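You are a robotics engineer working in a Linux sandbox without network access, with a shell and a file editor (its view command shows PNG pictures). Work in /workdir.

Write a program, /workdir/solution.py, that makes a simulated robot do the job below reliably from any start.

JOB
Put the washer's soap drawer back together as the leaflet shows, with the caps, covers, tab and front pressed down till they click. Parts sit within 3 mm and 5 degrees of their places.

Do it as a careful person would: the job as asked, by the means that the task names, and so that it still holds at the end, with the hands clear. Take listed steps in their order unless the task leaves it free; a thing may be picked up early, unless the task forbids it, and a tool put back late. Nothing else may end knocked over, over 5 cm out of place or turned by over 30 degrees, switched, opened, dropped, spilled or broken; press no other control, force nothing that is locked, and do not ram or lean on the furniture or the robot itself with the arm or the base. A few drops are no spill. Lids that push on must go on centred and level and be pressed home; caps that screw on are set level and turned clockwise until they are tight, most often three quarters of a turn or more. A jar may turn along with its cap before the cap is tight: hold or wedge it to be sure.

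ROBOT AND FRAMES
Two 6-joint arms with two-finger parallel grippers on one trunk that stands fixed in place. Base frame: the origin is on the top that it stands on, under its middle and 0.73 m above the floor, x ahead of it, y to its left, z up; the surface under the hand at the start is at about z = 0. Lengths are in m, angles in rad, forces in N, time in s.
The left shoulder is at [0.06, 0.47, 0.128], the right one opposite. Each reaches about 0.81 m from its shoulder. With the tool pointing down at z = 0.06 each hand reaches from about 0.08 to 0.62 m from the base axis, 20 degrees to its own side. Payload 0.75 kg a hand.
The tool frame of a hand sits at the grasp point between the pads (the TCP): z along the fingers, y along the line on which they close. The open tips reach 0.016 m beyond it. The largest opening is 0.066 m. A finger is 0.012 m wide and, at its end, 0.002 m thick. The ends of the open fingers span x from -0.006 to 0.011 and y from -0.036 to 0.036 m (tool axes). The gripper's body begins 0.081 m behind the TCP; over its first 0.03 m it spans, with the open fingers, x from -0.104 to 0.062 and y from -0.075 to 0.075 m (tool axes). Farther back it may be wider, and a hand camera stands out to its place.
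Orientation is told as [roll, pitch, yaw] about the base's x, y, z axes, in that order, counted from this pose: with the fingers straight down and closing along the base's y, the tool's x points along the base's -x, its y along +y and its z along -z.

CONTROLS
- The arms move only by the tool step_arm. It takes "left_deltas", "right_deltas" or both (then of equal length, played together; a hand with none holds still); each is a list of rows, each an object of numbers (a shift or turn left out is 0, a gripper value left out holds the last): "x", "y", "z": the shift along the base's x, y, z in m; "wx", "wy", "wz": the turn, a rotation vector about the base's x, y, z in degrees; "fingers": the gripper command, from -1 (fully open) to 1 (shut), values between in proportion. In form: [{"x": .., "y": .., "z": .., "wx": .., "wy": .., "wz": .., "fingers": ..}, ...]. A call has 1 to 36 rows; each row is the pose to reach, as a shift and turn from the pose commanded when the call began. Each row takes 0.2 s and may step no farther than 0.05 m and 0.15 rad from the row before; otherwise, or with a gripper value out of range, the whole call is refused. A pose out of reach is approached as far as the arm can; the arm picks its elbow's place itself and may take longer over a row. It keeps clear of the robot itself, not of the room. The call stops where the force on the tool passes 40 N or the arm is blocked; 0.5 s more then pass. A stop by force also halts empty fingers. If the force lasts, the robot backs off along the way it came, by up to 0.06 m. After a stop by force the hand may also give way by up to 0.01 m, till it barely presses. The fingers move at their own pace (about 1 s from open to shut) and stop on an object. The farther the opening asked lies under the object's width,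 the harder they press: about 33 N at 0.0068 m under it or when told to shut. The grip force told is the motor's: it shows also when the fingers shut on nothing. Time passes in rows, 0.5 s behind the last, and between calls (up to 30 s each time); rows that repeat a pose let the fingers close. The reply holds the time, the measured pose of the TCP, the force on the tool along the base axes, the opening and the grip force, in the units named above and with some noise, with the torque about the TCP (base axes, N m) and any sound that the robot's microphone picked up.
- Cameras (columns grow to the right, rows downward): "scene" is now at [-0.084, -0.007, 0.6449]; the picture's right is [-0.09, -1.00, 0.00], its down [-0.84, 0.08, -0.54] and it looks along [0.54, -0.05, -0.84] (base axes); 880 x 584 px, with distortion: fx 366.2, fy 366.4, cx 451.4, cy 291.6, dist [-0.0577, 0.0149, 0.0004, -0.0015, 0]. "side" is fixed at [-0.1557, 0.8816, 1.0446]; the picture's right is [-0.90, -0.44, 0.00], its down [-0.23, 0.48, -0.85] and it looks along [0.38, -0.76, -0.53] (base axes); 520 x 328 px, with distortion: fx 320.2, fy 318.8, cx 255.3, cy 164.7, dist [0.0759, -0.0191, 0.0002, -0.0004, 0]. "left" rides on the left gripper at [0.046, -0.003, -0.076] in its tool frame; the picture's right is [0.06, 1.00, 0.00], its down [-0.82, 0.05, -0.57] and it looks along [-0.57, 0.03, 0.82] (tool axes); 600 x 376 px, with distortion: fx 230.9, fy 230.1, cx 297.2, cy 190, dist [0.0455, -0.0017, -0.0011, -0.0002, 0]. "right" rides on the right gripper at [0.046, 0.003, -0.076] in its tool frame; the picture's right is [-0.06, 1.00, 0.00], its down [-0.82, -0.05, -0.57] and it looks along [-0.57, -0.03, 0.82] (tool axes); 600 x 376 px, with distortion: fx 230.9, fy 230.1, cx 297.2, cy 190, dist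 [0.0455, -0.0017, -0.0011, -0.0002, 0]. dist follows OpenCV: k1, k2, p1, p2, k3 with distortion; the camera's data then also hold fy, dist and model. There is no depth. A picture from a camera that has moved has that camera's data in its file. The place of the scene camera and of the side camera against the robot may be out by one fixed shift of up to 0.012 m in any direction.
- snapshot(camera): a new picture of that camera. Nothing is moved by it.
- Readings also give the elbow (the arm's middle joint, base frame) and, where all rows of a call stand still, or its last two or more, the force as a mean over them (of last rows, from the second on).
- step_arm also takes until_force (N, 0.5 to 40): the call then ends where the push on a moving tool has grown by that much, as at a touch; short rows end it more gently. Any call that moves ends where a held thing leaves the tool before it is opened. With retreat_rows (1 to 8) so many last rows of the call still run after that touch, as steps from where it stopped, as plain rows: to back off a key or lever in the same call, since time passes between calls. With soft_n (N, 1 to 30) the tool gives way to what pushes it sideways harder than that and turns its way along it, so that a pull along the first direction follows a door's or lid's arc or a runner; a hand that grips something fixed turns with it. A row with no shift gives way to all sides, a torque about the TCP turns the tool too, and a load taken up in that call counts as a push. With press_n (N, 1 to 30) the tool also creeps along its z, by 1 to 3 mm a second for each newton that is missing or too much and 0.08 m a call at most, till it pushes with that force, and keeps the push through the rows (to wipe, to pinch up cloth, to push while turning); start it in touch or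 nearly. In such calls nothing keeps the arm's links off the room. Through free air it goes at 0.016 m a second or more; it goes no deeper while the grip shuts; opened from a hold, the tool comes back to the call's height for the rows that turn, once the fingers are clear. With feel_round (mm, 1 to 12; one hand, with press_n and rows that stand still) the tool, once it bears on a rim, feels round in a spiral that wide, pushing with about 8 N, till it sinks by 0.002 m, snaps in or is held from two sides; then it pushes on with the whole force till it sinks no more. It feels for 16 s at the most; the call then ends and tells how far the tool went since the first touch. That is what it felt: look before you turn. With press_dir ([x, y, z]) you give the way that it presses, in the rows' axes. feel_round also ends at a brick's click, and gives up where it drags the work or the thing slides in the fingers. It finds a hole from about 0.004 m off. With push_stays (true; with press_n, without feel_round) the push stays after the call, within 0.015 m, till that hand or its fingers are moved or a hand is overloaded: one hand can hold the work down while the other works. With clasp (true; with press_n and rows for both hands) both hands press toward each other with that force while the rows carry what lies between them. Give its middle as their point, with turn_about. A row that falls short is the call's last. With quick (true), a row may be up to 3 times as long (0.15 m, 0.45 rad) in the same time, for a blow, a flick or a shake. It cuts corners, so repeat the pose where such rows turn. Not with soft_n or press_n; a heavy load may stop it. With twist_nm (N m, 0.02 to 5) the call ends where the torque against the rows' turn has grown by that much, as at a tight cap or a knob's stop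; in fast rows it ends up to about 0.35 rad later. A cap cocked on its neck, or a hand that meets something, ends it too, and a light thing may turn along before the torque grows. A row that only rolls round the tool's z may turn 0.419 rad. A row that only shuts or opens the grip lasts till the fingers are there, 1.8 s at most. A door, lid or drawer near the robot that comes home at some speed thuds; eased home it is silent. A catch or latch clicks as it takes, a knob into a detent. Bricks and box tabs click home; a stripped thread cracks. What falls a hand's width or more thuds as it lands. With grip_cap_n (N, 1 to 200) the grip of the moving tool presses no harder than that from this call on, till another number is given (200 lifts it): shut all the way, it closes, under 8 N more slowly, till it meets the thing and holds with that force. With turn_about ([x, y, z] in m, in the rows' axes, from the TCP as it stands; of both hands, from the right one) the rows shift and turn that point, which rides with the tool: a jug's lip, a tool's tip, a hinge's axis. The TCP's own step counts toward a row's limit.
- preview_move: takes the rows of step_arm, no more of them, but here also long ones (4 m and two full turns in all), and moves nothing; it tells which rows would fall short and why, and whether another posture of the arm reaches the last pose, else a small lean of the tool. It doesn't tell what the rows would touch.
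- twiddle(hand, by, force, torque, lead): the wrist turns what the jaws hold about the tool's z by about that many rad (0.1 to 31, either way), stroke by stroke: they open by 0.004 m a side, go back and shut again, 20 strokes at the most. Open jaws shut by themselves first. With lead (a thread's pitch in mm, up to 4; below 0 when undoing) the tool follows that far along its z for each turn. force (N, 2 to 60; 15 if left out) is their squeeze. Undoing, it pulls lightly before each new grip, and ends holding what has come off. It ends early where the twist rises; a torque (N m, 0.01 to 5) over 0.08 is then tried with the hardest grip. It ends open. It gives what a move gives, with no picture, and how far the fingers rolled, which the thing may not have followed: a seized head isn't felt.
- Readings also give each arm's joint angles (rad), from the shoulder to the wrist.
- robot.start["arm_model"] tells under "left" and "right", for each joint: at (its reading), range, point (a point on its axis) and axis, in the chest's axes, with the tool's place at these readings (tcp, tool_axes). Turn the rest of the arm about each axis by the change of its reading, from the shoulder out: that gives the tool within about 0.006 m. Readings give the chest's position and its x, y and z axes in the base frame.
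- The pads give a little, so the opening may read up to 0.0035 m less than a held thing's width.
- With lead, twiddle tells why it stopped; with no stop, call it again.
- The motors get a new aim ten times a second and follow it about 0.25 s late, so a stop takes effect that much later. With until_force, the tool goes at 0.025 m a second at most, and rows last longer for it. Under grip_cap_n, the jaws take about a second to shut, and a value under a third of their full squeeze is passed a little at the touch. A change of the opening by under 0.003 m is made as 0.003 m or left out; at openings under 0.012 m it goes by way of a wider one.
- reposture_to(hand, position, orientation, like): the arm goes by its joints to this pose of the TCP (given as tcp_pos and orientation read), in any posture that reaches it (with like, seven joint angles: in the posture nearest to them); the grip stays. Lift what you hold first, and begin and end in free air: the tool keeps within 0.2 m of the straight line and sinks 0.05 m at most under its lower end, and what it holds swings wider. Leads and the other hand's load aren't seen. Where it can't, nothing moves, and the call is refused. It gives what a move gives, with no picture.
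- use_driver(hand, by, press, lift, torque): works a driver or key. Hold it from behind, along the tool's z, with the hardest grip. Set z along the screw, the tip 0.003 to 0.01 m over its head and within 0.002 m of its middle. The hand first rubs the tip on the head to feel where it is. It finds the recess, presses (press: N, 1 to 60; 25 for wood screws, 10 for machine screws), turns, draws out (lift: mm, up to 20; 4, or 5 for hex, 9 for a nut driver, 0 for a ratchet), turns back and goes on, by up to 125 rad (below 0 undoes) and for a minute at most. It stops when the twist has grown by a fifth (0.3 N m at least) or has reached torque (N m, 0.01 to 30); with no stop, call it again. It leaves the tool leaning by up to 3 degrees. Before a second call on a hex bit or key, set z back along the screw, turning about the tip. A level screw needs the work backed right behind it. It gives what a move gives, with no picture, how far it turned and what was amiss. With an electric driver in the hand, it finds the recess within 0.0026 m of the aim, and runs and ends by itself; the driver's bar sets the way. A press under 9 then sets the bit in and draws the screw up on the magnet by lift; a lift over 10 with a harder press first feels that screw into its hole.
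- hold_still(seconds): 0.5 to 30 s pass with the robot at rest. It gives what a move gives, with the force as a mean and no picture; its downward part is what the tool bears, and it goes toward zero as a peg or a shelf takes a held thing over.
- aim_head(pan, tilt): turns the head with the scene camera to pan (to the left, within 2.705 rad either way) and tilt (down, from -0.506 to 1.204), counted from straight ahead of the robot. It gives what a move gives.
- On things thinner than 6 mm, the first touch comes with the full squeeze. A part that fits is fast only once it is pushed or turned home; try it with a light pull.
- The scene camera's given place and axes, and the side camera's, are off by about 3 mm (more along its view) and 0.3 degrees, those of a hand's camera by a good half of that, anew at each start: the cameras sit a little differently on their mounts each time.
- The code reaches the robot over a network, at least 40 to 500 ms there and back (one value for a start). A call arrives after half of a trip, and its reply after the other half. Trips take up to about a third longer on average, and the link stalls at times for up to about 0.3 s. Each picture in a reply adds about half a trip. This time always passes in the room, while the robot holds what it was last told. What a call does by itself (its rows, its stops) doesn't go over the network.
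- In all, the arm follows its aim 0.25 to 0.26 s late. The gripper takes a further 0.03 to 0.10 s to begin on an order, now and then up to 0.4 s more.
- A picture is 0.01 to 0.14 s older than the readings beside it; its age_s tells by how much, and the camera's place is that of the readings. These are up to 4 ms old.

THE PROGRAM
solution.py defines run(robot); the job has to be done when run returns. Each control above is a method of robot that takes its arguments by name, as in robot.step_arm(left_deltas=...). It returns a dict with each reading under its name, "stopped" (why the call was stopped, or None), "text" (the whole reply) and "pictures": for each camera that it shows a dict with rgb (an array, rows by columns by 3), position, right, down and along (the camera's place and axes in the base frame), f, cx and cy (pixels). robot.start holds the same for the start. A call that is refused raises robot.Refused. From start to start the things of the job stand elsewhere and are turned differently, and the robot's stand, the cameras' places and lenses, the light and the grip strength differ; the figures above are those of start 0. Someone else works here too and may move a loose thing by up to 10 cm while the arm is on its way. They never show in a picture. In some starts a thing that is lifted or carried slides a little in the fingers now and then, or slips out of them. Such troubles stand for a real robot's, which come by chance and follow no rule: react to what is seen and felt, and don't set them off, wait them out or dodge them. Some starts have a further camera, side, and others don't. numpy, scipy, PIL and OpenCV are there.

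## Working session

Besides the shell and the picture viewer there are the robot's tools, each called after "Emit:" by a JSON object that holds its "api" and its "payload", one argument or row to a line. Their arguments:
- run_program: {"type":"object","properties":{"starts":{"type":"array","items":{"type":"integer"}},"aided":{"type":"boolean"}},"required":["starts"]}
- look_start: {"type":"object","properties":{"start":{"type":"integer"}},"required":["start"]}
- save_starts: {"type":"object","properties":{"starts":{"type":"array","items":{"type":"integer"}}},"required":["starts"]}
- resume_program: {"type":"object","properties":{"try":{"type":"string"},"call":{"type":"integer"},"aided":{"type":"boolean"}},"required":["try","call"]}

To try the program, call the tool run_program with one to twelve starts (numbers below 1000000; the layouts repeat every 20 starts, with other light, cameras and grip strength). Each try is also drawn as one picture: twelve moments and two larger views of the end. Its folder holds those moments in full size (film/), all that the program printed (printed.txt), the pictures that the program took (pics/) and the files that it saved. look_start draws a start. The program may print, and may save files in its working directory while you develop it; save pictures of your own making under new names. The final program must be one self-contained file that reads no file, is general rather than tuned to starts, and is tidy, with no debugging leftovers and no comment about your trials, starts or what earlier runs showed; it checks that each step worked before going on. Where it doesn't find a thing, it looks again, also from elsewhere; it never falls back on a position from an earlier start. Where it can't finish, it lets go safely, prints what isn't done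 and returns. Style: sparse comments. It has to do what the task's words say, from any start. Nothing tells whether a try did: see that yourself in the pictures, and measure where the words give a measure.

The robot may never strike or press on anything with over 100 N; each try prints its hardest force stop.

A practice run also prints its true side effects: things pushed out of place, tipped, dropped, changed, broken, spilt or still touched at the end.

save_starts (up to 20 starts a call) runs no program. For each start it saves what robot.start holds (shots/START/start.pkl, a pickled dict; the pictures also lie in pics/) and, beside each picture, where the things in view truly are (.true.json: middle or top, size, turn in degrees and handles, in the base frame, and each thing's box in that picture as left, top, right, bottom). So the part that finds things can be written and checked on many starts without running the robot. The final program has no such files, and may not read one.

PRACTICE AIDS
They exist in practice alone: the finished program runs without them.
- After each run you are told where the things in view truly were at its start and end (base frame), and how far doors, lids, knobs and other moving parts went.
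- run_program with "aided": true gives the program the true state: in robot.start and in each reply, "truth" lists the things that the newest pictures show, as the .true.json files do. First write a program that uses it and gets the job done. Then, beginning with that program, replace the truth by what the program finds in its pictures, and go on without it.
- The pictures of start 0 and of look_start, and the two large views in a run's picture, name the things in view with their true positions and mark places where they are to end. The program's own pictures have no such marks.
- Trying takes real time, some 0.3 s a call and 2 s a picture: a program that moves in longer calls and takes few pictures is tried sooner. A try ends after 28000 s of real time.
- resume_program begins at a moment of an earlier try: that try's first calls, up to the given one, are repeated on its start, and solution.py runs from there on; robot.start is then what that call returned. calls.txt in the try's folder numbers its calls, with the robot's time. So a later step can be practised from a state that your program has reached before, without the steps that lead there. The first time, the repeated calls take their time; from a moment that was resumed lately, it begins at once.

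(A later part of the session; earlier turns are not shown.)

```bash
cd /workdir; cat dev/src/5_*.py dev/src/1_*.py; cat dev/t32.py
```

```text
# ---------------------------------------------------------------- arms

JOINTS = [0, 1, 3, 4, 5, 6]
DOWN = np.diag([-1.0, 1, -1])
OPEN = 0.066
REACH = 0.584  # from shoulder to wrist
LINK, MAST = 0.045, 0.05  # radii
PLAY = np.array([5, 10, 7, 3, 3, 5]) * 0.001  # how far friction lets each joint trail its aim
STIFFNESS = np.array([250, 250, 250, 80, 80, 80])  # N m per rad
TOUCH = 8  # N; friction alone reads less
PAD = np.array([2.5, 0, 11.5]) * MM
TIP = np.array([2.5, 0, 15.5]) * MM
# A finger's cross-sections: x from and to, y from and to (beyond half the opening), at z.
BLADE = np.array([(-3, 8, 0, 2.5, 15.5), (-13, 22, 4, 19.5, -42)]) * MM
ROOT = np.array([(-14, 25, 4, 28, -45), (-15, 25, 5, 42, -70)]) * MM
BODY = np.array([(-104, 62, -75, 75, -81), (-104, 62, -75, 75, -111)]) * MM
LENS = np.array([(36, 62, -13, 13, -70), (36, 62, -13, 13, -81)]) * MM


def tapered(sections, levels, across):
    """Points on the solid between two cross-sections."""
    return np.array([(x, y, z) for x0, x1, y0, y1, z in np.linspace(*sections, levels)
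                     for x in np.linspace(x0, x1, across[0]) for y in np.linspace(y0, y1, across[1])])


FINGER_POINTS = tapered(BLADE, 13, (3, 2)), tapered(ROOT, 2, (2, 3))
BODY_POINTS = tapered(BODY, 2, (6, 6)), tapered(LENS, 2, (2, 2))


def hand_solids(width):
    fingers = [(P + width / 2 * Y) * (1, side, 1) for side in (1, -1) for P in FINGER_POINTS]
    return fingers + list(BODY_POINTS)


HAND = np.vstack(hand_solids(OPEN))


def lean(T):
    return np.arccos(np.clip(-T[..., 2, 2], -1, 1))


def eased(n, slower=0.25):
    """n shares of a way that begins and ends slower."""
    s = np.linspace(0, 1, n + 1)[1:]
    return s - slower * np.sin(2 * np.pi * s) / (2 * np.pi)


def pointing(p, yaw, tilt=0.0):
    """A tool pose whose fingers lean out toward yaw."""
    return pose(p, turn(yaw * Z) @ turn(-tilt * Y) @ DOWN)


class Arm:
    """Moves a hand to true poses, allowing for its readings' errors and for the play that friction leaves."""

    def __init__(self, robot, name, side):
        self.robot, self.name, self.side = robot, name, side
        start, model = robot.start, robot.start["arm_model"][name]
        chest = np.array(start["chest position"])
        self.at, self.limits = np.array(model["at"])[JOINTS], np.array(model["range"])[JOINTS]
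        self.axes, self.pivots = unit(np.array(model["axis"], float)[JOINTS]), np.array(model["point"])[JOINTS] + chest
        u, _, vt = np.linalg.svd(np.array(model["tool_axes"]).T)
        self.home = pose(np.array(model["tcp"]) + chest, u @ vt)
        self.shoulder = self.pivots[1]
        self.errors, self.span = np.zeros(18), None  # of the joints, of the camera's mount, and the tool's sway
        self.read(start)
        self.command = self.forward(self.q)[0]
        self.mount = inv(self.command) @ camera_pose(start["pictures"][name])
        self.seen_at, self.view, self.balance, self.held, self.grip = self.q, None, None, None, None
        self.stopped = self.clicked = self.slipped = False
        self.sag, self.lead = np.array([0, 4, -10, -3, 2, 4]) * 0.001, np.zeros(6)
        self.rest = pointing((0.33, side * 0.47, 0.19), 0)

    def read(self, reply):
        R = Rotation.from_euler("xyz", reply[f"{self.name}_orientation"]).as_matrix() @ DOWN
        self.q = self.inverse(pose(reply[f"{self.name}_tcp_pos"], R), np.array(reply[f"{self.name}_joint angles"])[JOINTS])
        self.width = reply[f"{self.name}_gripper_width"]
        self.force = np.array(reply[f"{self.name}_contact_force"])

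    def forward(self, q):
        """The tool's pose, its Jacobian and the joints' places."""
        T, axes, pivots = np.eye(4), [], []
        for axis, pivot, angle in zip(self.axes, self.pivots, q - self.at):
            axes.append(T[:3, :3] @ axis)
            pivots.append(apply(T, pivot))
            R = turn(axis * angle)
            T = T @ pose(pivot - R @ pivot, R)
        T, axes, pivots = T @ self.home, np.array(axes), np.array(pivots)
        return T, np.vstack([np.cross(axes, T[:3, 3] - pivots).T, axes.T]), pivots

    def inverse(self, T, q):
        for _ in range(30):
            F, J, _ = self.forward(q)
            miss = np.r_[T[:3, 3] - F[:3, 3], turn_of(T[:3, :3] @ F[:3, :3].T)]
            step = np.linalg.solve(J.T @ J + 1e-7 * np.eye(6), J.T @ miss)
            q = q + step / max(1, abs(step).max() / 0.5)
            if abs(step).max() < 1e-3:
                break
        return q

    def tool(self):
        return self.forward(self.q + self.errors[:6])[0] @ twist(self.errors[12:])

    place = tool

    def camera(self):
        return self.tool() @ self.mount @ twist(self.errors[6:12])

    def joints_for(self, T, near):
        return self.inverse(T @ inv(twist(self.errors[12:])), near + self.errors[:6]) - self.errors[:6]

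    def outstretch(self, T):
        """From the shoulder to the wrist."""
        return T[..., :3, 3] - 0.2 * T[..., :3, 2] - self.shoulder

    def stretch(self, T):
        return norm(self.outstretch(T))

    def heading(self, T):
        """The tool's yaw, counted the way round that its wrist can turn, and the direction that the arm points in."""
        out = self.outstretch(T)
        ahead = np.arctan2(out[..., 1], out[..., 0])
        return ahead + (yaw_of(T[..., :3, :3] @ DOWN) - ahead + np.pi) % (2 * np.pi) - np.pi, ahead

    def between(self, A, B, shares):
        """Poses on the way from A to B, drawn in where they would be out of reach."""
        a, b, poses = self.heading(A)[0], self.heading(B)[0], []
        for s in shares:
            R = righting(-Z, A[:3, 2] * (1 - s) + B[:3, 2] * s) @ turn((a + (b - a) * s) * Z) @ DOWN
            T = pose(A[:3, 3] * (1 - s) + B[:3, 3] * s, R)
            out = self.outstretch(T)
            excess = norm(out[:2]) - np.sqrt(max(0.59 ** 2 - out[2] ** 2, 0))
            poses.append(shifted(T, -max(excess, 0) * unit(out * (1, 1, 0))))
        return poses

    def links(self, T):
        """Points along the wrist and forearm with the tool at T."""
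        out = self.outstretch(T)
        elbow = out / 2 + unit(np.cross(np.cross(out, Z), out)) * np.sqrt(max(0.303 ** 2 - out @ out / 4, 0))
        return self.shoulder + np.vstack([out + np.outer((0.08, 0.04), T[:3, 2]), np.linspace(out, elbow, 8)])

    def spheres(self, T):
        """Middles and radii of balls round the hand and the links."""
        hand, links = apply(T, HAND[::2]), self.links(T)
        return np.vstack([hand, links]), np.r_[np.full(len(hand), 0.008), np.full(len(links), LINK)]

    def clears_mast(self, T):
        hand = np.vstack([apply(backed(T, back), HAND) for back in (0, 0.055)])
        return min(norm(hand[:, :2]).min(), norm(self.links(T)[:, :2]).min() - LINK) > MAST

    def posture(self, T):
        """The joints that reach T with the wrist bent the usual way."""
        q = self.at
        for step in self.between(self.home, T, (0.25, 0.5, 0.75, 1)):
            q = self.joints_for(step, q)
        if q[4] < 0:
            q = q * (1, 1, 1, 1, -1, 1) + (0, 0, 0, np.pi, 0, np.pi)
        return (q + np.pi) % (2 * np.pi) - np.pi

    def at_ease(self, q, margin):
        """Whether the joints keep a margin from their ends, and the wrist from being straight."""
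        return bool(np.all((q > self.limits[:, 0] + margin) & (q < self.limits[:, 1] - margin))) and q[4] > 2 * margin

    def can_reach(self, T):
        yaw, ahead = self.heading(T)
        near = 0.22 < self.stretch(T) < REACH and abs(yaw - ahead) < 2.8
        return near and self.clears_mast(T) and self.at_ease(self.posture(T), 0.12)

    def can_follow(self, poses, margin):
        path = itertools.accumulate(poses, lambda q, T: self.joints_for(T, q), initial=self.q)
        return all(self.at_ease(q, margin) for q in path)

    def swing(self, A, B):
        """Poses on the way from A to B along which the wrist's joints turn evenly."""
        (a, b), poses = (q + self.errors[:6] for q in (self.joints_for(A, self.q), self.posture(B))), []
        for s in eased(int(abs(b - a).max() / 0.07) + 2):
            q = a + s * (b - a)
            for _ in range(3):
                T, J, _ = self.forward(q)
                miss, J = (A + s * (B - A) - T)[:3, 3], J[:3, :3]
                q[:3] += np.linalg.solve(J.T @ J + 0.004 * np.eye(3), J.T @ miss)
                q[2] = max(q[2], min(a[2], b[2], 0.8))
            poses.append(self.forward(q)[0])
        return poses[:-1] + [B]

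    def send(self, commands, width=None):
        """Plays commanded poses, in as many calls as they need."""
        poses = [self.command]
        for T in commands:
            A = poses[-1]
            d, w = T[:3, 3] - A[:3, 3], turn_of(T[:3, :3] @ A[:3, :3].T)
            n = int(max(norm(d) / 0.048, norm(w) / 0.145)) + 1
            poses += [pose(A[:3, 3] + d * k / n, turn(w * k / n) @ A[:3, :3]) for k in range(1, n + 1)]
        grip = {} if width is None else {"fingers": float(np.clip(1 - 2 * width / OPEN, -1, 1))}
        for first in range(1, len(poses), 36):
            batch, A = poses[first:first + 36], self.command
            steps = [np.r_[T[:3, 3] - A[:3, 3], turn_of(T[:3, :3] @ A[:3, :3].T) / DEG].round(7).tolist() for T in batch]
            rows = [dict(zip(("x", "y", "z", "wx", "wy", "wz"), step), **grip) for step in steps]
            reply = self.robot.step_arm(**{f"{self.name}_deltas": rows})
            self.read(reply)
            text, self.command = reply["text"], batch[-1]
            for sound in re.findall("snap|click|pop", "".join(re.findall("heard:.*", text))):
                self.clicked = sound != "pop"
            self.slipped |= "left the tool" in text
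            self.stopped = bool(reply["stopped"] or re.search("out of reach|leant on", text))
            if reply["stopped"]:
                self.command = self.forward(self.q)[0]
            elif "out of reach" in text:
                self.command = self.forward(self.q + self.sag + self.lead * PLAY)[0]
            if self.stopped:
                break

    def follow(self, poses, width=None):
        """Leads each joint by its play through the poses, and learns how far the joints sag."""
        q, commands = self.q, []
        for T in poses:
            last, q = q, self.joints_for(T, q)
            self.lead = np.clip(self.lead + np.clip((q - last) / 0.003, -0.6, 0.6), -1, 1)
            commands.append(self.forward(q + self.sag + self.lead * PLAY)[0])
        self.send(commands + commands[-1:], width)
        self.check_free()
        self.sag += 0.4 * np.clip(q - self.q, -0.01, 0.01)

    def has_lost_hold(self):
        return self.slipped or self.width < min(0.005, self.grip.width - 0.004)

    def check_free(self):
        if self.stopped or self.force[2] > TOUCH or norm(self.force) > 2 * TOUCH:
            raise Trouble(f"the {self.name} hand was stopped on its way")

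    def line(self, A, B, step=0.04):
        turning = abs(self.heading(B)[0] - self.heading(A)[0]) + angle_between(A[:3, 2], B[:3, 2])
        n = int(1.25 * max(norm(B[:3, 3] - A[:3, 3]) / step, turning / 0.125) + 1.9)
        return self.between(A, B, eased(n, 0.75 if step < 0.02 else 0.25))

    def move(self, T, width=None, step=0.04):
        self.follow(self.line(self.tool(), T, step), width)

    def slide(self, d, step=0.008):
        """Shifts the command without turning it, which disturbs the joints least."""
        n = int(norm(d) / step) + 1
        self.send([shifted(self.command, d * min(k / n, 1)) for k in range(1, n + 2)])

    def settle(self, T, tolerance, point=PAD, way=None):
        """Brings a point of the tool to where the pose T has it, always arriving from the same side and along way."""
        way = T[:3, 2] if way is None else way
        side = np.cross(Z, T[:3, 3] - self.shoulder)
        side *= 0.016 * np.copysign(1, side @ way if abs(side @ way) > 0.025 else self.lead[0])
        for gain in (1, 1, 0.8, 0.6, 0.5, 0.5, 0.5):
            now = self.tool()
            miss, askew = apply(T, point) - apply(now, point), turn_of(T[:3, :3] @ now[:3, :3].T)
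            if norm(miss - 0.65 * way * (miss @ way)) < tolerance and norm(askew) < 0.008 + 8 * tolerance:
                return
            askew *= gain * (norm(askew) > 0.007)
            aim = pose(self.command[:3, 3] + gain * miss - np.cross(askew, now[:3, :3] @ point), turn(askew) @ self.command[:3, :3])
            run_up = zip((1, 1, 0.6, 0.25, 0, 0, 0, 0), (1, 1, 0.75, 0.5, 0.3, 0.1, 0, 0))
            self.send([shifted(aim, -a * side - b * 0.010 * way) for a, b in run_up])
            self.check_free()

    def draw_back(self, d):
        """Shifts the hand, as far as it is within reach."""
        T = self.tool()
        self.slide(self.between(T, shifted(T, d), [1])[0][:3, 3] - T[:3, 3], 0.012)

    def lower(self, length, force):
        """Goes down until it has gone the length, bears with the force or hears a click."""
        top, sent, gone = self.tool()[2, 3], 0, 0
        while gone < length and self.force[2] < force and sent - gone < 0.025 and not self.clicked:
            step = 0.01 if sent and self.force[2] < 2.5 and length - gone > 0.016 else 0.005
            self.slide(-step * Z, 0.004)
            sent, gone = sent + step, top - self.tool()[2, 3]
            if self.stopped:
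                break

    def press(self, most):
        """Bears straight down ever harder, until it hears a click."""
        start, q = self.command, self.inverse(self.command, self.q)
        per_newton = -self.forward(self.q)[1][2] / STIFFNESS
        for force in range(4, 60, 4):
            if self.clicked or self.force[2] > most:
                break
            self.send([self.forward(q + force * per_newton)[0]] * 3)
            if self.stopped:
                return
        self.send([start] * 3)

    def ease(self):
        if self.force[2] > 3:
            self.slide((self.force[2] - 2) / 1500 * Z)

    def set_fingers(self, width):
        self.send([self.command] * (int(abs(width - self.width) / OPEN * 5) + 2), width)


"""Puts a washer's soap drawer together in the order of its leaflet.

Every part is found and tracked by fitting its edges in the pictures. One filter joins these fits and learns
how far the arms' readings are out. While one hand sets a part in, the other hand's camera watches from the side.
"""
import copy
import itertools
import re

import cv2
import numpy as np
from scipy.linalg import block_diag
from scipy.spatial.transform import Rotation

MM, DEG = 0.001, np.pi / 180
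X, Y, Z = np.eye(3)


class Trouble(Exception):
    """A step did not work out."""


class Blocked(Trouble):
    """A thing is out of sight, or there is no way to take it."""


# ---------------------------------------------------------------- poses

def pose(p=(0, 0, 0), R=np.eye(3)):
    T = np.eye(4)
    T[:3, :3], T[:3, 3] = R, p
    return T


def inv(T):
    return pose(-T[:3, :3].T @ T[:3, 3], T[:3, :3].T)


def skew(v):
    return np.array([[0, -v[2], v[1]], [v[2], 0, -v[0]], [-v[1], v[0], 0]])


def turn(v):
    angle = np.sqrt(np.dot(v, v)) + 1e-12
    K = skew(v) / angle
    return np.eye(3) + np.sin(angle) * K + (1 - np.cos(angle)) * K @ K


def turn_of(R):
    return Rotation.from_matrix(R[:3, :3]).as_rotvec()


def twist(d):
    return pose(d[:3], turn(d[3:6]))


def twist_of(T):
    return np.r_[T[:3, 3], turn_of(T)]


def adjoint(T):
    R = T[:3, :3]
    return np.block([[R, skew(T[:3, 3]) @ R], [np.zeros((3, 3)), R]])


def apply(T, P):
    return np.asarray(P) @ T[:3, :3].T + T[:3, 3]


def norm(v):
    return np.linalg.norm(v, axis=-1)


def unit(v):
    return v / (norm(v)[..., None] + 1e-12)


def shifted(T, d):
    return pose(T[:3, 3] + d, T[:3, :3])


def backed(T, distance):
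    return T @ pose(-distance * Z)


def yaw_of(T):
    return np.arctan2(T[..., 1, 0] - T[..., 0, 1], T[..., 0, 0] + T[..., 1, 1])


def angle_between(a, b):
    return np.arccos(np.clip(unit(a) @ unit(b), -1, 1))


def righting(a, b):
    """The least turn that takes direction a to direction b."""
    return turn(unit(np.cross(a, b)) * angle_between(a, b))


def variances(shift, angle):
    return np.diag(np.r_[np.ones(3) * shift * MM, np.ones(3) * angle * DEG] ** 2)


def spread(T, pivot, shift, angle):
    """Covariance, in the axes of pose T, of shifts (mm) along and turns (degrees) about the base's axes at pivot."""
    M = adjoint(inv(T) @ pose(pivot))
    return M @ variances(shift, angle) @ M.T


# why does a plan fail:  RUN_startS call thing
exec(open('/workdir/dev/t28.py').read().split("if __name__")[0])
from collections import Counter
def setup(run,call,name):
    R=Run(run); w=world(R,call); t=[t for t in w.parts if name in t.name][0]; t.top_known=True
    for p in w.parts:
        if p is not t and p.T is not None and p.is_seated(p.place()): w.accept(p)
    return R,w,t
def why(w,t):
    pl=Planner(w); C=Counter()
    for h,g,c in ways_to_hold(t):
      for S in t.spun(t.place()):
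        for arm in w.arms:
            T=S@inv(h)
            if not np.isfinite(pl.strain(arm,T)): continue
            hand=np.vstack(hand_solids(g.opening)); key=(tuple(g.point*1000),tuple(g.axis),arm.name)
            if apply(T,hand)[:,2].min()<t.lowest(S)+0.0015: C[key+('floor',)]+=1; continue
            P=np.vstack([apply(backed(T,b),hand) for b in (0,.015,.03)])
            bad=[o.name for o in w.things if o is not t and o.T is not None and o.shape.distance(apply(inv(o.place()),P)).min()<0.0015]
            C[key+(','.join(bad) or ('ok' if pl.fits(arm,T,g.opening,t.lowest(S),.04,t) else 'reach'),)]+=1
    for k,v in sorted(C.items()): print('  ',*[np.array(x) if isinstance(x,tuple) else x for x in k],v)
    try: m=pl.plan(t); a,b=m.start@inv(m.hold),m.goal@inv(m.hold); print('  plan',m.arm.name,m.seats,m.grip.point*1000,m.grip.axis,f'lean {lean(a)/DEG:.0f} -> {lean(b)/DEG:.0f} up {m.goal[2,2]:.1f}')
    except Trouble as e: print('  ',e)
if __name__=='__main__' and len(sys.argv)>1:
  for a in sys.argv[1:]:
    run,call,name=a.split(':'); print(a); R,w,t=setup(run,int(call),name); why(w,t)
```

```bash
cd /workdir; export OMP_NUM_THREADS=1; grep -n "gate" runs/018_start1022/debug.txt | tail -25 | cut -c1-220; echo; python3 dev/t32.py "018_start1022:277:gate" 2>&1 | tail -40
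```

```text
603:[339 648s]   track scene right gate ok 96/0.92/22 96/0.92/22  at [ 482.1 -193.6   17.2] up -0.17 yaw -57 err [ 0.1 -0.6  0.2]
604:[339 648s]   find ok scene right gate 64/0.94/11/-0.2 66/0.95/10/-0.2 68/0.41/0/1.0 72/0.40/0/1.0 cpu 93
605:[339 648s] INSPECT left gate
608:[341 651s]   track right left gate ok 123/0.70/18 123/0.71/18  at [ 336.8 -381.4   42.8] up 1.00 yaw -1 err [-1.2 -0.4 -1.2]
609:[341 651s]   find ok right left gate 100/0.77/4/1.0 106/0.75/4/1.0 106/0.76/4/1.0 105/0.73/3/1.0 cpu 94
610:[341 651s] PLAN left gate right seat  cost 24 pick yaw 90 lean 24; goal yaw 90 lean 24 cpu 94
612:[343 658s]   track right left gate ok 110/0.95/20 110/0.94/20  at [ 337.4 -381.4   41.3] up 1.00 yaw -1 err [-0.6 -0.4 -2.7]
613:[343 658s] PICK left gate
616:[346 662s]   track right left gate ok 113/0.94/22 113/0.97/22  at [ 337.4 -381.3   41.2] up 1.00 yaw -1 err [-0.6 -0.3 -2.8]
621:[350 666s]   track right left gate ok 90/0.94/15 91/1.00/16  at [ 332.4 -379.9   74.8] up 1.00 yaw -0 err [-0.6  0.1 -3.2]
622:[350 666s] PLAN left gate right seat held cost 24 pick yaw 90 lean 24; goal yaw 90 lean 24 cpu 94
623:[350 666s] INSERT left gate
627:[353 676s]   track left left gate ok 109/0.91/23 110/0.96/23  seat [-2.9  1.4 60.7] [-0.8  1.3  0.3] err [ 2.6 -1.   0.1]
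629:[354 676s]   track right left gate ok 91/0.89/13 90/0.87/13  seat [-4.2  0.7 60.1] [-1.   1.4  0.4] err [ 1.6 -1.4 -0.6]
632:[357 680s]   track left left gate ok 108/0.98/24 108/0.98/25  seat [-0.7  0.2 61.3] [ 0.2 -0.   0.2] err [ 2.2 -0.8 -0.4]
634:[358 680s]   track right left gate ok 91/0.81/12 90/0.89/13  seat [-0.9 -0.5 61.1] [ 0.1 -0.   0.2] err [ 2.1 -1.4 -0.6]
649:[374 704s]   track left left gate ok 84/0.87/15 84/0.87/15  seat [0.7 0.1 0.3] [-0.  -0.1  0. ] err [ 1.7 -0.8 -0.4]
651:[375 704s]   track right left gate ok 53/0.98/11 53/0.98/11  seat [0.6 0.1 0.3] [-0.  -0.1 -0. ] err [ 1.7 -0.8 -0.4]
652:[375 704s] CONFIRM left gate
653:[375 704s] HOME left gate
659:[378 714s]   track scene right gate FAIL 96/0.05/1 119/0.49/11  at [ 482.6 -193.5   17.3] up -0.17 yaw -57 err [15.6 -0.5  8.3]
664:[378 714s]   track scene right gate ok 112/0.96/20 112/0.95/20  at [ 467.5 -193.1   12.8] up 0.08 yaw 152 err [ 0.5 -0.1  3.8]
665:[378 714s]   find ok scene right gate 61/0.92/6/0.1 58/0.97/6/-0.0 54/0.94/5/-0.0 59/0.88/4/0.1 cpu 97
720:[417 786s]   track scene right gate ok 112/0.95/20 113/0.92/20  at [ 467.6 -193.5   12.5] up 0.08 yaw 152 err [0.6 0.5 3.5]
851:[529 967s]   track scene right gate ok 112/0.67/14 112/0.75/17 JUMP at [ 463.8 -194.1   12.3] up 0.08 yaw 152 err [-0.2  0.9  5.3]

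018_start1022:277:gate
   [ 0.  0. 42.] [0. 1. 0.] right floor 112
   [ 0.  0. 42.] [0. 1. 0.] right tub,front panel 14
   [ 0.  0. 42.] [0. 1. 0.] right tub,leaflet,front panel 2
   [ 0.  0. 63.] [0. 1. 0.] right floor 66
   [ 0.  0. 63.] [0. 1. 0.] right tub 8
   [ 0.  0. 63.] [0. 1. 0.] right tub,front panel 10
   [ 0.  0. 63.] [0. 1. 0.] right tub,leaflet,front panel 2
   [ 0.  0. 63.] [0. 1. 0.] right tub,softener cover 4
   no hand can bring the right gate from where it is to its place
```

```bash
cd /workdir; awk -F'[][ ]' '$2>=330 && $2<=480' runs/018_start1031/debug.txt | grep -v "look\b" | cut -c1-200 | head -90
```

```text
[330 682s]     move right 3 miss [-3.4  1.  -2.8] 1.7deg F [-0.4  0.2 -0.2] w 22.8 at [167.1 -89.2  18.9] up -0.01 yaw 30
[331 683s]     slide right [-0. -0. -5.] F [-0.3  0.6  1.2] w 22.8 at [167.3 -89.2  14. ] up -0.01 yaw 30
[332 684s]     slide right [-0. -0. -5.] F [-0.6  0.7  4.3] w 22.8 at [167.4 -89.2  11.2] up -0.01 yaw 30
[333 685s]     slide right [0.  0.  1.5] F [-0.7  1.   3.2] w 22.8 tcp [180.5 -66.5  24.7]
[334 686s]     fingers right 35 -> 34.8
[335 688s]     slide right [-21.1  -3.2  39.6] F [-0.5 -1.1 -2.5] w 34.8 tcp [163.9 -77.6  52.3]
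[335 688s] OVERVIEW
[336 693s]     move right 20 miss [2.8 1.4 1.1] 0.7deg F [-2.2  1.1 -1.7] w 34.8 tcp [ 332.8 -468.6  191.1]
[337 693s]   track scene tub ok 1391/0.78/303 1391/0.78/303  [377.1 -65.9  29.1] err [-1.9  3.1  0.1]
[337 693s]   track scene leaflet ok 155/0.93/46 155/0.93/46  [602.7 -20.9 132.3] 
[337 693s]   track scene left gate ok 140/0.83/20 140/0.87/21  at [ 341.1 -377.1   35.8] up 1.00 yaw -177 err [ 6.1 -5.1 -8.2]
[337 693s]   track scene release tab ok 79/0.99/23 79/1.00/23  at [ 281.2 -379.6   17.3] up 1.00 yaw 4 err [ 3.2 -3.6 -6.7]
[337 693s]   track scene short cap ok 52/1.00/16 52/1.00/16  at [291.3 128.9  23.9] up 1.00 yaw -135 err [-0.7  3.9 -2.1]
[337 693s]   track scene liquid cup ok 261/0.90/66 260/0.86/64  at [ 308.  -256.2   45. ] up 1.00 yaw 5 err [ 0.  -0.2 -0. ]
[337 693s]   track scene front panel ok 296/0.84/63 298/0.87/64  at [ 128.7 -235.3   41. ] up 1.00 yaw 0 err [-1.3  2.7  0. ]
[337 693s]   track scene right gate ok 122/0.82/23 122/0.83/23  at [167.2 -89.    6.1] up -0.01 yaw 30 err [-1.8  2.   1.1]
[337 693s]   find ok scene right gate 92/0.89/9/-0.0 93/0.90/8/0.0 88/0.46/0/1.0 88/0.43/0/1.0 cpu 92
[337 693s] INSPECT right gate
[338 698s]     move right 17 miss [-1.2  2.2 -1.1] 1.2deg F [-0.1  0.7  2.5] w 65.8 tcp [159.7 -91.5  83.1]
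[339 698s]   track right tub ok 977/0.70/176 975/0.69/176  [378.1 -65.5  29.1] err [-0.9  3.5  0.1]
[339 698s]   track right right gate ok 121/0.93/26 121/0.92/26  at [168.  -89.3   5.1] up 0.06 yaw 53 err [-1.   1.7  0.1]
[339 698s]   find ok right right gate 110/0.94/17/0.1 110/0.92/15/0.1 98/0.93/13/0.1 110/0.92/12/0.0 cpu 94
[339 698s] PLAN right gate right rescue  cost 1 pick yaw 53 lean 1; goal yaw 53 lean 1 cpu 95
[340 704s]     move right 8 miss [-0.2 -0.4 -2.1] 0.5deg F [-0.9 -1.5 -0.3] w 65.8 tcp [184.2 -67.2  71.1]
[341 704s]   track right right gate ok 67/1.00/18 67/1.00/19  at [168.2 -89.4   5.3] up 0.06 yaw 53 err [-0.8  1.6  0.3]
[341 704s] PICK right gate
[342 706s]     move right 3 miss [ 0.1  0.4 -0.3] 0.5deg F [-0.9  1.1  1. ] w 35.8 tcp [185.3 -65.9  42. ]
[342 706s]     settle right 0 miss [ 0.1  0.5 -0.4] 0.5deg F [-0.9  1.1  1. ] w 35.8 tcp [185.3 -65.9  42. ]
[343 706s]   track right right gate ok 65/0.98/18 65/0.98/18  at [168.2 -89.4   5.5] up 0.05 yaw 53 err [-0.8  1.6  0.5]
[344 708s]     slide right [ -0.1  -0.  -23.7] F [-1.2  0.7  0.6] w 35.8 tcp [185.1 -67.4  18.5]
[344 708s]     settle right 0 miss [-0.5 -1.3 -0.1] 0.6deg F [-1.2  0.7  0.6] w 35.8 tcp [185.1 -67.4  18.5]
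[345 710s]     fingers right 0 -> 22.8
[346 712s]     slide right [ 0.  0. 40.] F [-0.3 -0.8 -1.8] w 22.8 at [167.2 -96.7  33.5] up 0.02 yaw 52
[347 712s]   track right right gate ok 49/1.00/12 50/1.00/12  at [167.  -97.2  33.3] up 0.02 yaw 52 err [-0.   1.8  0.3]
[347 712s] PLAN right gate right rescue held cost 1 pick yaw 53 lean 1; goal yaw 53 lean 1 cpu 96
[347 712s] SET_DOWN right gate
[348 715s]     move right 3 miss [-0.8 -1.4 -0.7] 0.2deg F [-2.1 -3.2 -0.5] w 22.8 at [169.2 -91.4  35.1] up 0.02 yaw 52
[349 715s]   track right right gate ok 50/1.00/12 50/1.00/12  at [169.3 -92.2  35.1] up 0.02 yaw 52 err [-0.7  1.8  1.1]
[350 717s]     move right 3 miss [0.1 1.1 0.3] 0.4deg F [-0.1  0.7  0.1] w 22.8 at [170.2 -88.9  15.9] up 0.03 yaw 52
[351 718s]     slide right [-0. -0. -5.] F [0.6 1.4 1.2] w 22.8 at [170.1 -89.1  11.9] up 0.03 yaw 52
[352 719s]     slide right [ -0.  -0. -10.] F [-1.  -2.6 12.7] w 22.8 at [170.2 -88.8   6. ] up 0.03 yaw 53
[353 720s]     slide right [0.  0.  7.1] F [-0.7  0.4  1.9] w 22.8 tcp [187.2 -67.   18.2]
[354 722s]     fingers right 35 -> 34.8
[355 724s]     slide right [-0.4  0.7 45. ] F [-0.8 -0.4 -2. ] w 34.8 tcp [185.  -72.2  51.4]
[355 724s] OVERVIEW
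[356 729s]     move right 19 miss [ 1.7 -0.4  4. ] 0.8deg F [-2.8  0.1 -1.7] w 34.8 tcp [ 331.7 -470.4  194. ]
[357 729s]   track scene tub ok 1391/0.78/302 1391/0.78/302  [378.2 -65.4  29.1] err [-0.8  3.6  0.1]
[357 729s]   track scene leaflet ok 155/0.93/46 155/0.93/46  [603.6 -19.9 132.3] 
[357 729s]   track scene left gate ok 140/0.87/21 140/0.86/21  at [ 342.7 -376.6   35.9] up 1.00 yaw -177 err [ 7.7 -4.6 -8.1]
[357 729s]   track scene release tab ok 79/1.00/23 79/1.00/23  at [ 282.8 -379.3   17.4] up 1.00 yaw 4 err [ 4.8 -3.3 -6.6]
[357 729s]   track scene short cap ok 52/1.00/16 52/1.00/16  at [291.9 129.2  24. ] up 1.00 yaw -135 err [-0.1  4.2 -2. ]
[357 729s]   track scene liquid cup ok 261/0.90/66 260/0.87/64  at [ 309.2 -255.3   45.3] up 1.00 yaw 5 err [1.2 0.7 0.3]
[357 729s]   track scene front panel ok 296/0.86/64 298/0.88/65  at [ 130.  -235.5   41. ] up 1.00 yaw 0 err [-0.   2.5  0. ]
[357 729s]   track scene right gate ok 145/0.96/27 145/0.96/27  at [169.1 -93.6   4.3] up 0.02 yaw 53 err [ 0.1  2.4 -0.7]
[357 729s]   find ok scene right gate 103/0.95/14/0.0 103/0.95/11/0.0 88/0.46/0/1.0 87/0.41/0/1.0 cpu 97
[357 729s] INSPECT right gate
[358 734s]     move right 18 miss [ 0.2 -0.5  0.3] 1.2deg F [0.3 0.7 0.5] w 65.8 tcp [163.  -98.7  82.8]
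[359 734s]   track right tub ok 980/0.71/179 977/0.71/180  [378.4 -65.3  29.1] err [-0.6  3.7  0.1]
[359 734s]   track right right gate ok 144/0.95/27 144/0.96/27  at [168.7 -93.3   5.6] up 0.03 yaw 53 err [-0.3  2.7  0.6]
[359 734s]   find ok right right gate 128/0.96/20/0.0 114/0.96/20/0.1 112/0.96/19/0.1 114/0.96/17/0.0 cpu 99
[359 734s] PLAN right gate right rescue  cost 1 pick yaw 54 lean 1; goal yaw 54 lean 1 cpu 100
[360 740s]     move right 8 miss [-1.1 -1.6 -0.8] 0.3deg F [-1.7 -2.7 -1.2] w 65.8 tcp [184.5 -70.7  72.2]
[361 740s]   track right right gate ok 69/1.00/19 69/0.99/19  at [168.9 -93.4   5.5] up 0.03 yaw 53 err [-0.1  2.6  0.5]
[361 740s] PICK right gate
[362 742s]     move right 3 miss [ 1.4 -0.2  1.4] 0.4deg F [0.2 0.4 0.9] w 35.8 tcp [187.4 -69.6  43.3]
[364 746s]     settle right 2 miss [-0.7 -0.5 -1.4] 0.6deg F [-0.3  0.9  0.5] w 35.8 tcp [185.4 -69.8  40.5]
[365 746s]   track right right gate ok 67/0.98/18 67/0.98/18  at [168.9 -93.5   5.6] up 0.04 yaw 53 err [-0.1  2.5  0.6]
[366 748s]     slide right [  0.5   1.1 -22.5] F [ 0.2 -0.3  1.3] w 35.8 tcp [186.  -68.2  19.8]
[367 750s]     settle right 1 miss [-0.2  0.6 -0.2] 0.4deg F [0.  1.2 0.4] w 35.8 tcp [186.  -68.9  17.9]
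[368 752s]     fingers right 0 -> 22.8
[369 754s]     slide right [ 0.  0. 40.] F [-0.6  0.3 -1.9] w 22.8 at [167.7 -99.7  32.6] up 0.00 yaw 52
[370 754s]   track right right gate ok 51/0.98/12 51/0.98/13  at [ 168.1 -100.    32.4] up 0.01 yaw 52 err [0.1 2.  0.4]
[370 754s] PLAN right gate right rescue held cost 2 pick yaw 54 lean 2; goal yaw 54 lean 2 cpu 102
[370 754s] SET_DOWN right gate
[371 758s]     move right 4 miss [ 0.5 -1.4 -1.7] 0.4deg F [-1.  -3.7 -0.2] w 22.8 at [170.4 -91.4  34.6] up 0.00 yaw 52
[372 758s]   track right right gate ok 51/0.98/12 51/0.98/13  at [170.8 -92.3  35. ] up 0.01 yaw 52 err [-0.2  1.7  1. ]
[373 760s]     move right 3 miss [0.7 0.9 0.6] 0.3deg F [0.9 0.2 1.8] w 22.8 at [170.6 -88.9  16.6] up 0.01 yaw 52
[374 761s]     slide right [-0. -0. -5.] F [0.3 0.  0.5] w 22.8 at [170.4 -88.4  10.9] up 0.01 yaw 52
[375 762s]     slide right [-0. -0. -5.] F [0.9 0.6 0.2] w 22.8 at [170.1 -88.4   6.8] up 0.01 yaw 52
[376 763s]     slide right [-0. -0. -5.] F [ 0.6 -1.3 14. ] w 22.8 at [170.1 -88.3   6. ] up 0.01 yaw 52
[377 765s]     slide right [0. 0. 8.] F [0.2 0.8 0.1] w 22.8 tcp [187.7 -64.9  17.3]
[378 766s]     fingers right 35 -> 34.8
[379 768s]     slide right [ 0.3  2.  45. ] F [-0.3 -0.4 -1.3] w 34.8 tcp [185.6 -68.9  51.2]
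[379 768s] OVERVIEW
[380 773s]     move right 19 miss [1.6 1.  3.1] 0.5deg F [-2.5  0.6 -2.2] w 34.8 tcp [ 331.6 -469.   193.1]
[381 773s]   track scene tub ok 1391/0.78/303 1391/0.78/303  [378.5 -65.2  29.1] err [-0.5  3.8  0.1]
[381 773s]   track scene leaflet ok 155/0.93/46 155/0.93/46  [603.8 -19.6 132.3] 
[381 773s]   track scene left gate ok 140/0.88/21 140/0.90/21  at [ 343.1 -376.5   35.8] up 1.00 yaw -177 err [ 8.1 -4.5 -8.2]
[381 773s]   track scene release tab ok 78/1.00/23 78/1.00/23  at [ 283.3 -379.3   17.3] up 1.00 yaw 4 err [ 5.3 -3.3 -6.7]
[381 773s]   track scene short cap ok 52/1.00/16 52/1.00/16  at [292.  129.4  24.1] up 1.00 yaw -135 err [-0.   4.4 -1.9]
```

```bash
cd /workdir; export OMP_NUM_THREADS=1; cat dev/t28.py | head -60; python3 dev/t32.py "018_start1031:359:right gate" 2>&1 | tail -30; grep -n "PLAN right gate\|HOME\|MISHAP\|DROP" runs/018_start1031/debug.txt | cut -c1-160
```

```text
# replay find on logged views:  RUN head_call [hand_call] thing...
import time,cProfile,pstats
exec(open('/workdir/dev/lib.py').read())
def world(R,call):
    class F: start=R.L['start']
    w=World(F); v=R.view(call); w.head.view=v; w.head.given=v.T; w.head.balance=1; w.P[w.head.span,w.head.span]*=.05
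    for t in w.things:
        if t.name in v.places: w.reset(t,v.places[t.name],1,1)
    return w
_rate=World.rate; RATES=[]
def rate(*a): r=_rate(*a); RATES.append(r); return r
World.rate=rate
def hand(w,R,call):
    v=R.view(call); a=[a for a in w.arms if a.name==v.cam][0]; a.view=v; a.camera=lambda: v.T; a.balance=1; w.P[a.span,a.span]*=.001; return a
def tryfind(w,eye,name,within=9):
    t=[t for t in w.things if name in t.name][0]; old=t.middle(); w.forget(t); RATES.clear(); c=time.process_time(); ok=w.find(eye,t,within)
    print(f'  {eye.name} {t.name} {ok} moved {norm(t.middle()-old)*1000:.0f}',f'up {t.T[2,2]:.2f} seated {t.is_seated(t.T)}' if ok else '',*[f'{f.count}/{f.share:.2f}/{f.score:.0f}/{f.T[2,2]:.1f}' for f in sorted(RATES,key=lambda f:-f.score)[:5]],f'cpu {time.process_time()-c:.1f}',flush=True)
    return t
if __name__=='__main__' and len(sys.argv)==1:
  for run,h,c,name in (('013_start2',522,524,'panel'),('013_start2',537,539,'panel'),('013_start8',513,515,'panel'),('013_start8',519,521,'panel'),('013_start2',152,154,'softener cover'),('013_start4',437,439,'panel'),('013_start7',452,454,'panel')):
    R=Run(run); w=world(R,h); print(run,h)
    if 'panel' in name: w.forget([t for t in w.parts if 'cup' in t.name][0])
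    tryfind(w,w.head,name); tryfind(w,hand(w,R,c),name,.2)
  tryfind(w,w.head,'leaflet')
018_start1031:359:right gate
   [ 0.  0. 42.] [0. 1. 0.] left bleach cover 2
   [ 0.  0. 42.] [0. 1. 0.] left floor 44
   [ 0.  0. 42.] [0. 1. 0.] left ok 14
   [ 0.  0. 42.] [0. 1. 0.] left reach 2
   [ 0.  0. 42.] [0. 1. 0.] left tub,bleach cover 2
   [ 0.  0. 42.] [0. 1. 0.] right floor 64
   [ 0.  0. 42.] [0. 1. 0.] right front panel 14
   [ 0.  0. 42.] [0. 1. 0.] right ok 12
   [ 0.  0. 42.] [0. 1. 0.] right tub,bleach cover 2
   [ 0.  0. 63.] [0. 1. 0.] left floor 32
   [ 0.  0. 63.] [0. 1. 0.] left ok 24
   [ 0.  0. 63.] [0. 1. 0.] left reach 8
   [ 0.  0. 63.] [0. 1. 0.] left tub 6
   [ 0.  0. 63.] [0. 1. 0.] left tub,bleach cover 2
   [ 0.  0. 63.] [0. 1. 0.] right floor 26
   [ 0.  0. 63.] [0. 1. 0.] right front panel 10
   [ 0.  0. 63.] [0. 1. 0.] right ok 22
   [ 0.  0. 63.] [0. 1. 0.] right tub 2
   [ 0.  0. 63.] [0. 1. 0.] right tub,bleach cover 2
  plan right False [ 0.  0. 63.] [0. 1. 0.] lean 1 -> 1 up 0.0
131:[89 186s] HOME bleach cap
222:[153 299s] HOME softener cap
300:[211 406s] HOME softener cover
376:[266 511s] HOME bleach cover
393:[271 524s] PLAN right gate right seat  cost 0 pick yaw 94 lean 4; goal yaw 91 lean 0 cpu 38
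405:[281 543s] PLAN right gate right seat held cost 1 pick yaw 95 lean 3; goal yaw 90 lean 1 cpu 38
408:[282 545s] NOTE DROP right gate [ 392.1 -347.   154. ]
486:[317 640s] PLAN right gate right rescue  cost 31 pick yaw 97 lean 31; goal yaw 52 lean 31 cpu 89
498:[327 673s] PLAN right gate right rescue held cost 29 pick yaw 97 lean 29; goal yaw 52 lean 29 cpu 91
524:[339 698s] PLAN right gate right rescue  cost 1 pick yaw 53 lean 1; goal yaw 53 lean 1 cpu 95
536:[347 712s] PLAN right gate right rescue held cost 1 pick yaw 53 lean 1; goal yaw 53 lean 1 cpu 96
562:[359 734s] PLAN right gate right rescue  cost 1 pick yaw 54 lean 1; goal yaw 54 lean 1 cpu 100
574:[370 754s] PLAN right gate right rescue held cost 2 pick yaw 54 lean 2; goal yaw 54 lean 2 cpu 102
601:[383 778s] PLAN right gate right rescue  cost 1 pick yaw 54 lean 1; goal yaw 54 lean 1 cpu 106
613:[391 792s] PLAN right gate right rescue held cost 2 pick yaw 54 lean 2; goal yaw 54 lean 2 cpu 107
640:[404 815s] PLAN right gate right rescue  cost 1 pick yaw 54 lean 1; goal yaw 54 lean 1 cpu 111
652:[412 828s] PLAN right gate right rescue held cost 1 pick yaw 54 lean 1; goal yaw 54 lean 1 cpu 112
678:[424 850s] PLAN right gate right rescue  cost 1 pick yaw 55 lean 1; goal yaw 55 lean 1 cpu 116
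690:[432 864s] PLAN right gate right rescue held cost 1 pick yaw 55 lean 1; goal yaw 55 lean 1 cpu 118
716:[444 892s] PLAN right gate right rescue  cost 1 pick yaw 55 lean 1; goal yaw 55 lean 1 cpu 127
728:[452 905s] PLAN right gate right rescue held cost 1 pick yaw 56 lean 1; goal yaw 56 lean 1 cpu 128
754:[464 929s] PLAN right gate right rescue  cost 0 pick yaw 56 lean 0; goal yaw 56 lean 0 cpu 133
766:[472 943s] PLAN right gate right rescue held cost 2 pick yaw 56 lean 2; goal yaw 56 lean 2 cpu 134
792:[484 966s] PLAN right gate right rescue  cost 0 pick yaw 57 lean 0; goal yaw 57 lean 0 cpu 139
804:[492 980s] PLAN right gate right rescue held cost 2 pick yaw 57 lean 2; goal yaw 57 lean 2 cpu 140
831:[504 1005s] PLAN right gate right rescue  cost 1 pick yaw 56 lean 1; goal yaw 56 lean 1 cpu 145
843:[512 1019s] PLAN right gate right rescue held cost 3 pick yaw 56 lean 3; goal yaw 56 lean 3 cpu 146
869:[524 1041s] PLAN right gate right rescue  cost 0 pick yaw 56 lean 0; goal yaw 56 lean 0 cpu 151
881:[532 1055s] PLAN right gate right rescue held cost 2 pick yaw 57 lean 2; goal yaw 57 lean 2 cpu 152
908:[545 1078s] PLAN right gate right rescue  cost 0 pick yaw 57 lean 0; goal yaw 57 lean 0 cpu 157
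920:[555 1097s] PLAN right gate right rescue held cost 3 pick yaw 57 lean 3; goal yaw 57 lean 3 cpu 158
947:[568 1120s] PLAN right gate right rescue  cost 1 pick yaw 57 lean 1; goal yaw 57 lean 1 cpu 162
977:[580 1145s] PLAN right gate right seat  cost 56 pick yaw 58 lean 30; goal yaw 1 lean 56 cpu 165
989:[589 1162s] PLAN right gate right seat held cost 56 pick yaw 58 lean 31; goal yaw 1 lean 56 cpu 165
1019:[618 1215s] HOME right gate
1078:[661 1295s] HOME left gate
1137:[706 1381s] HOME liquid cup
1186:[744 1453s] HOME release tab
1253:[797 1553s] HOME short cap
1291:[829 1608s] HOME front panel
```

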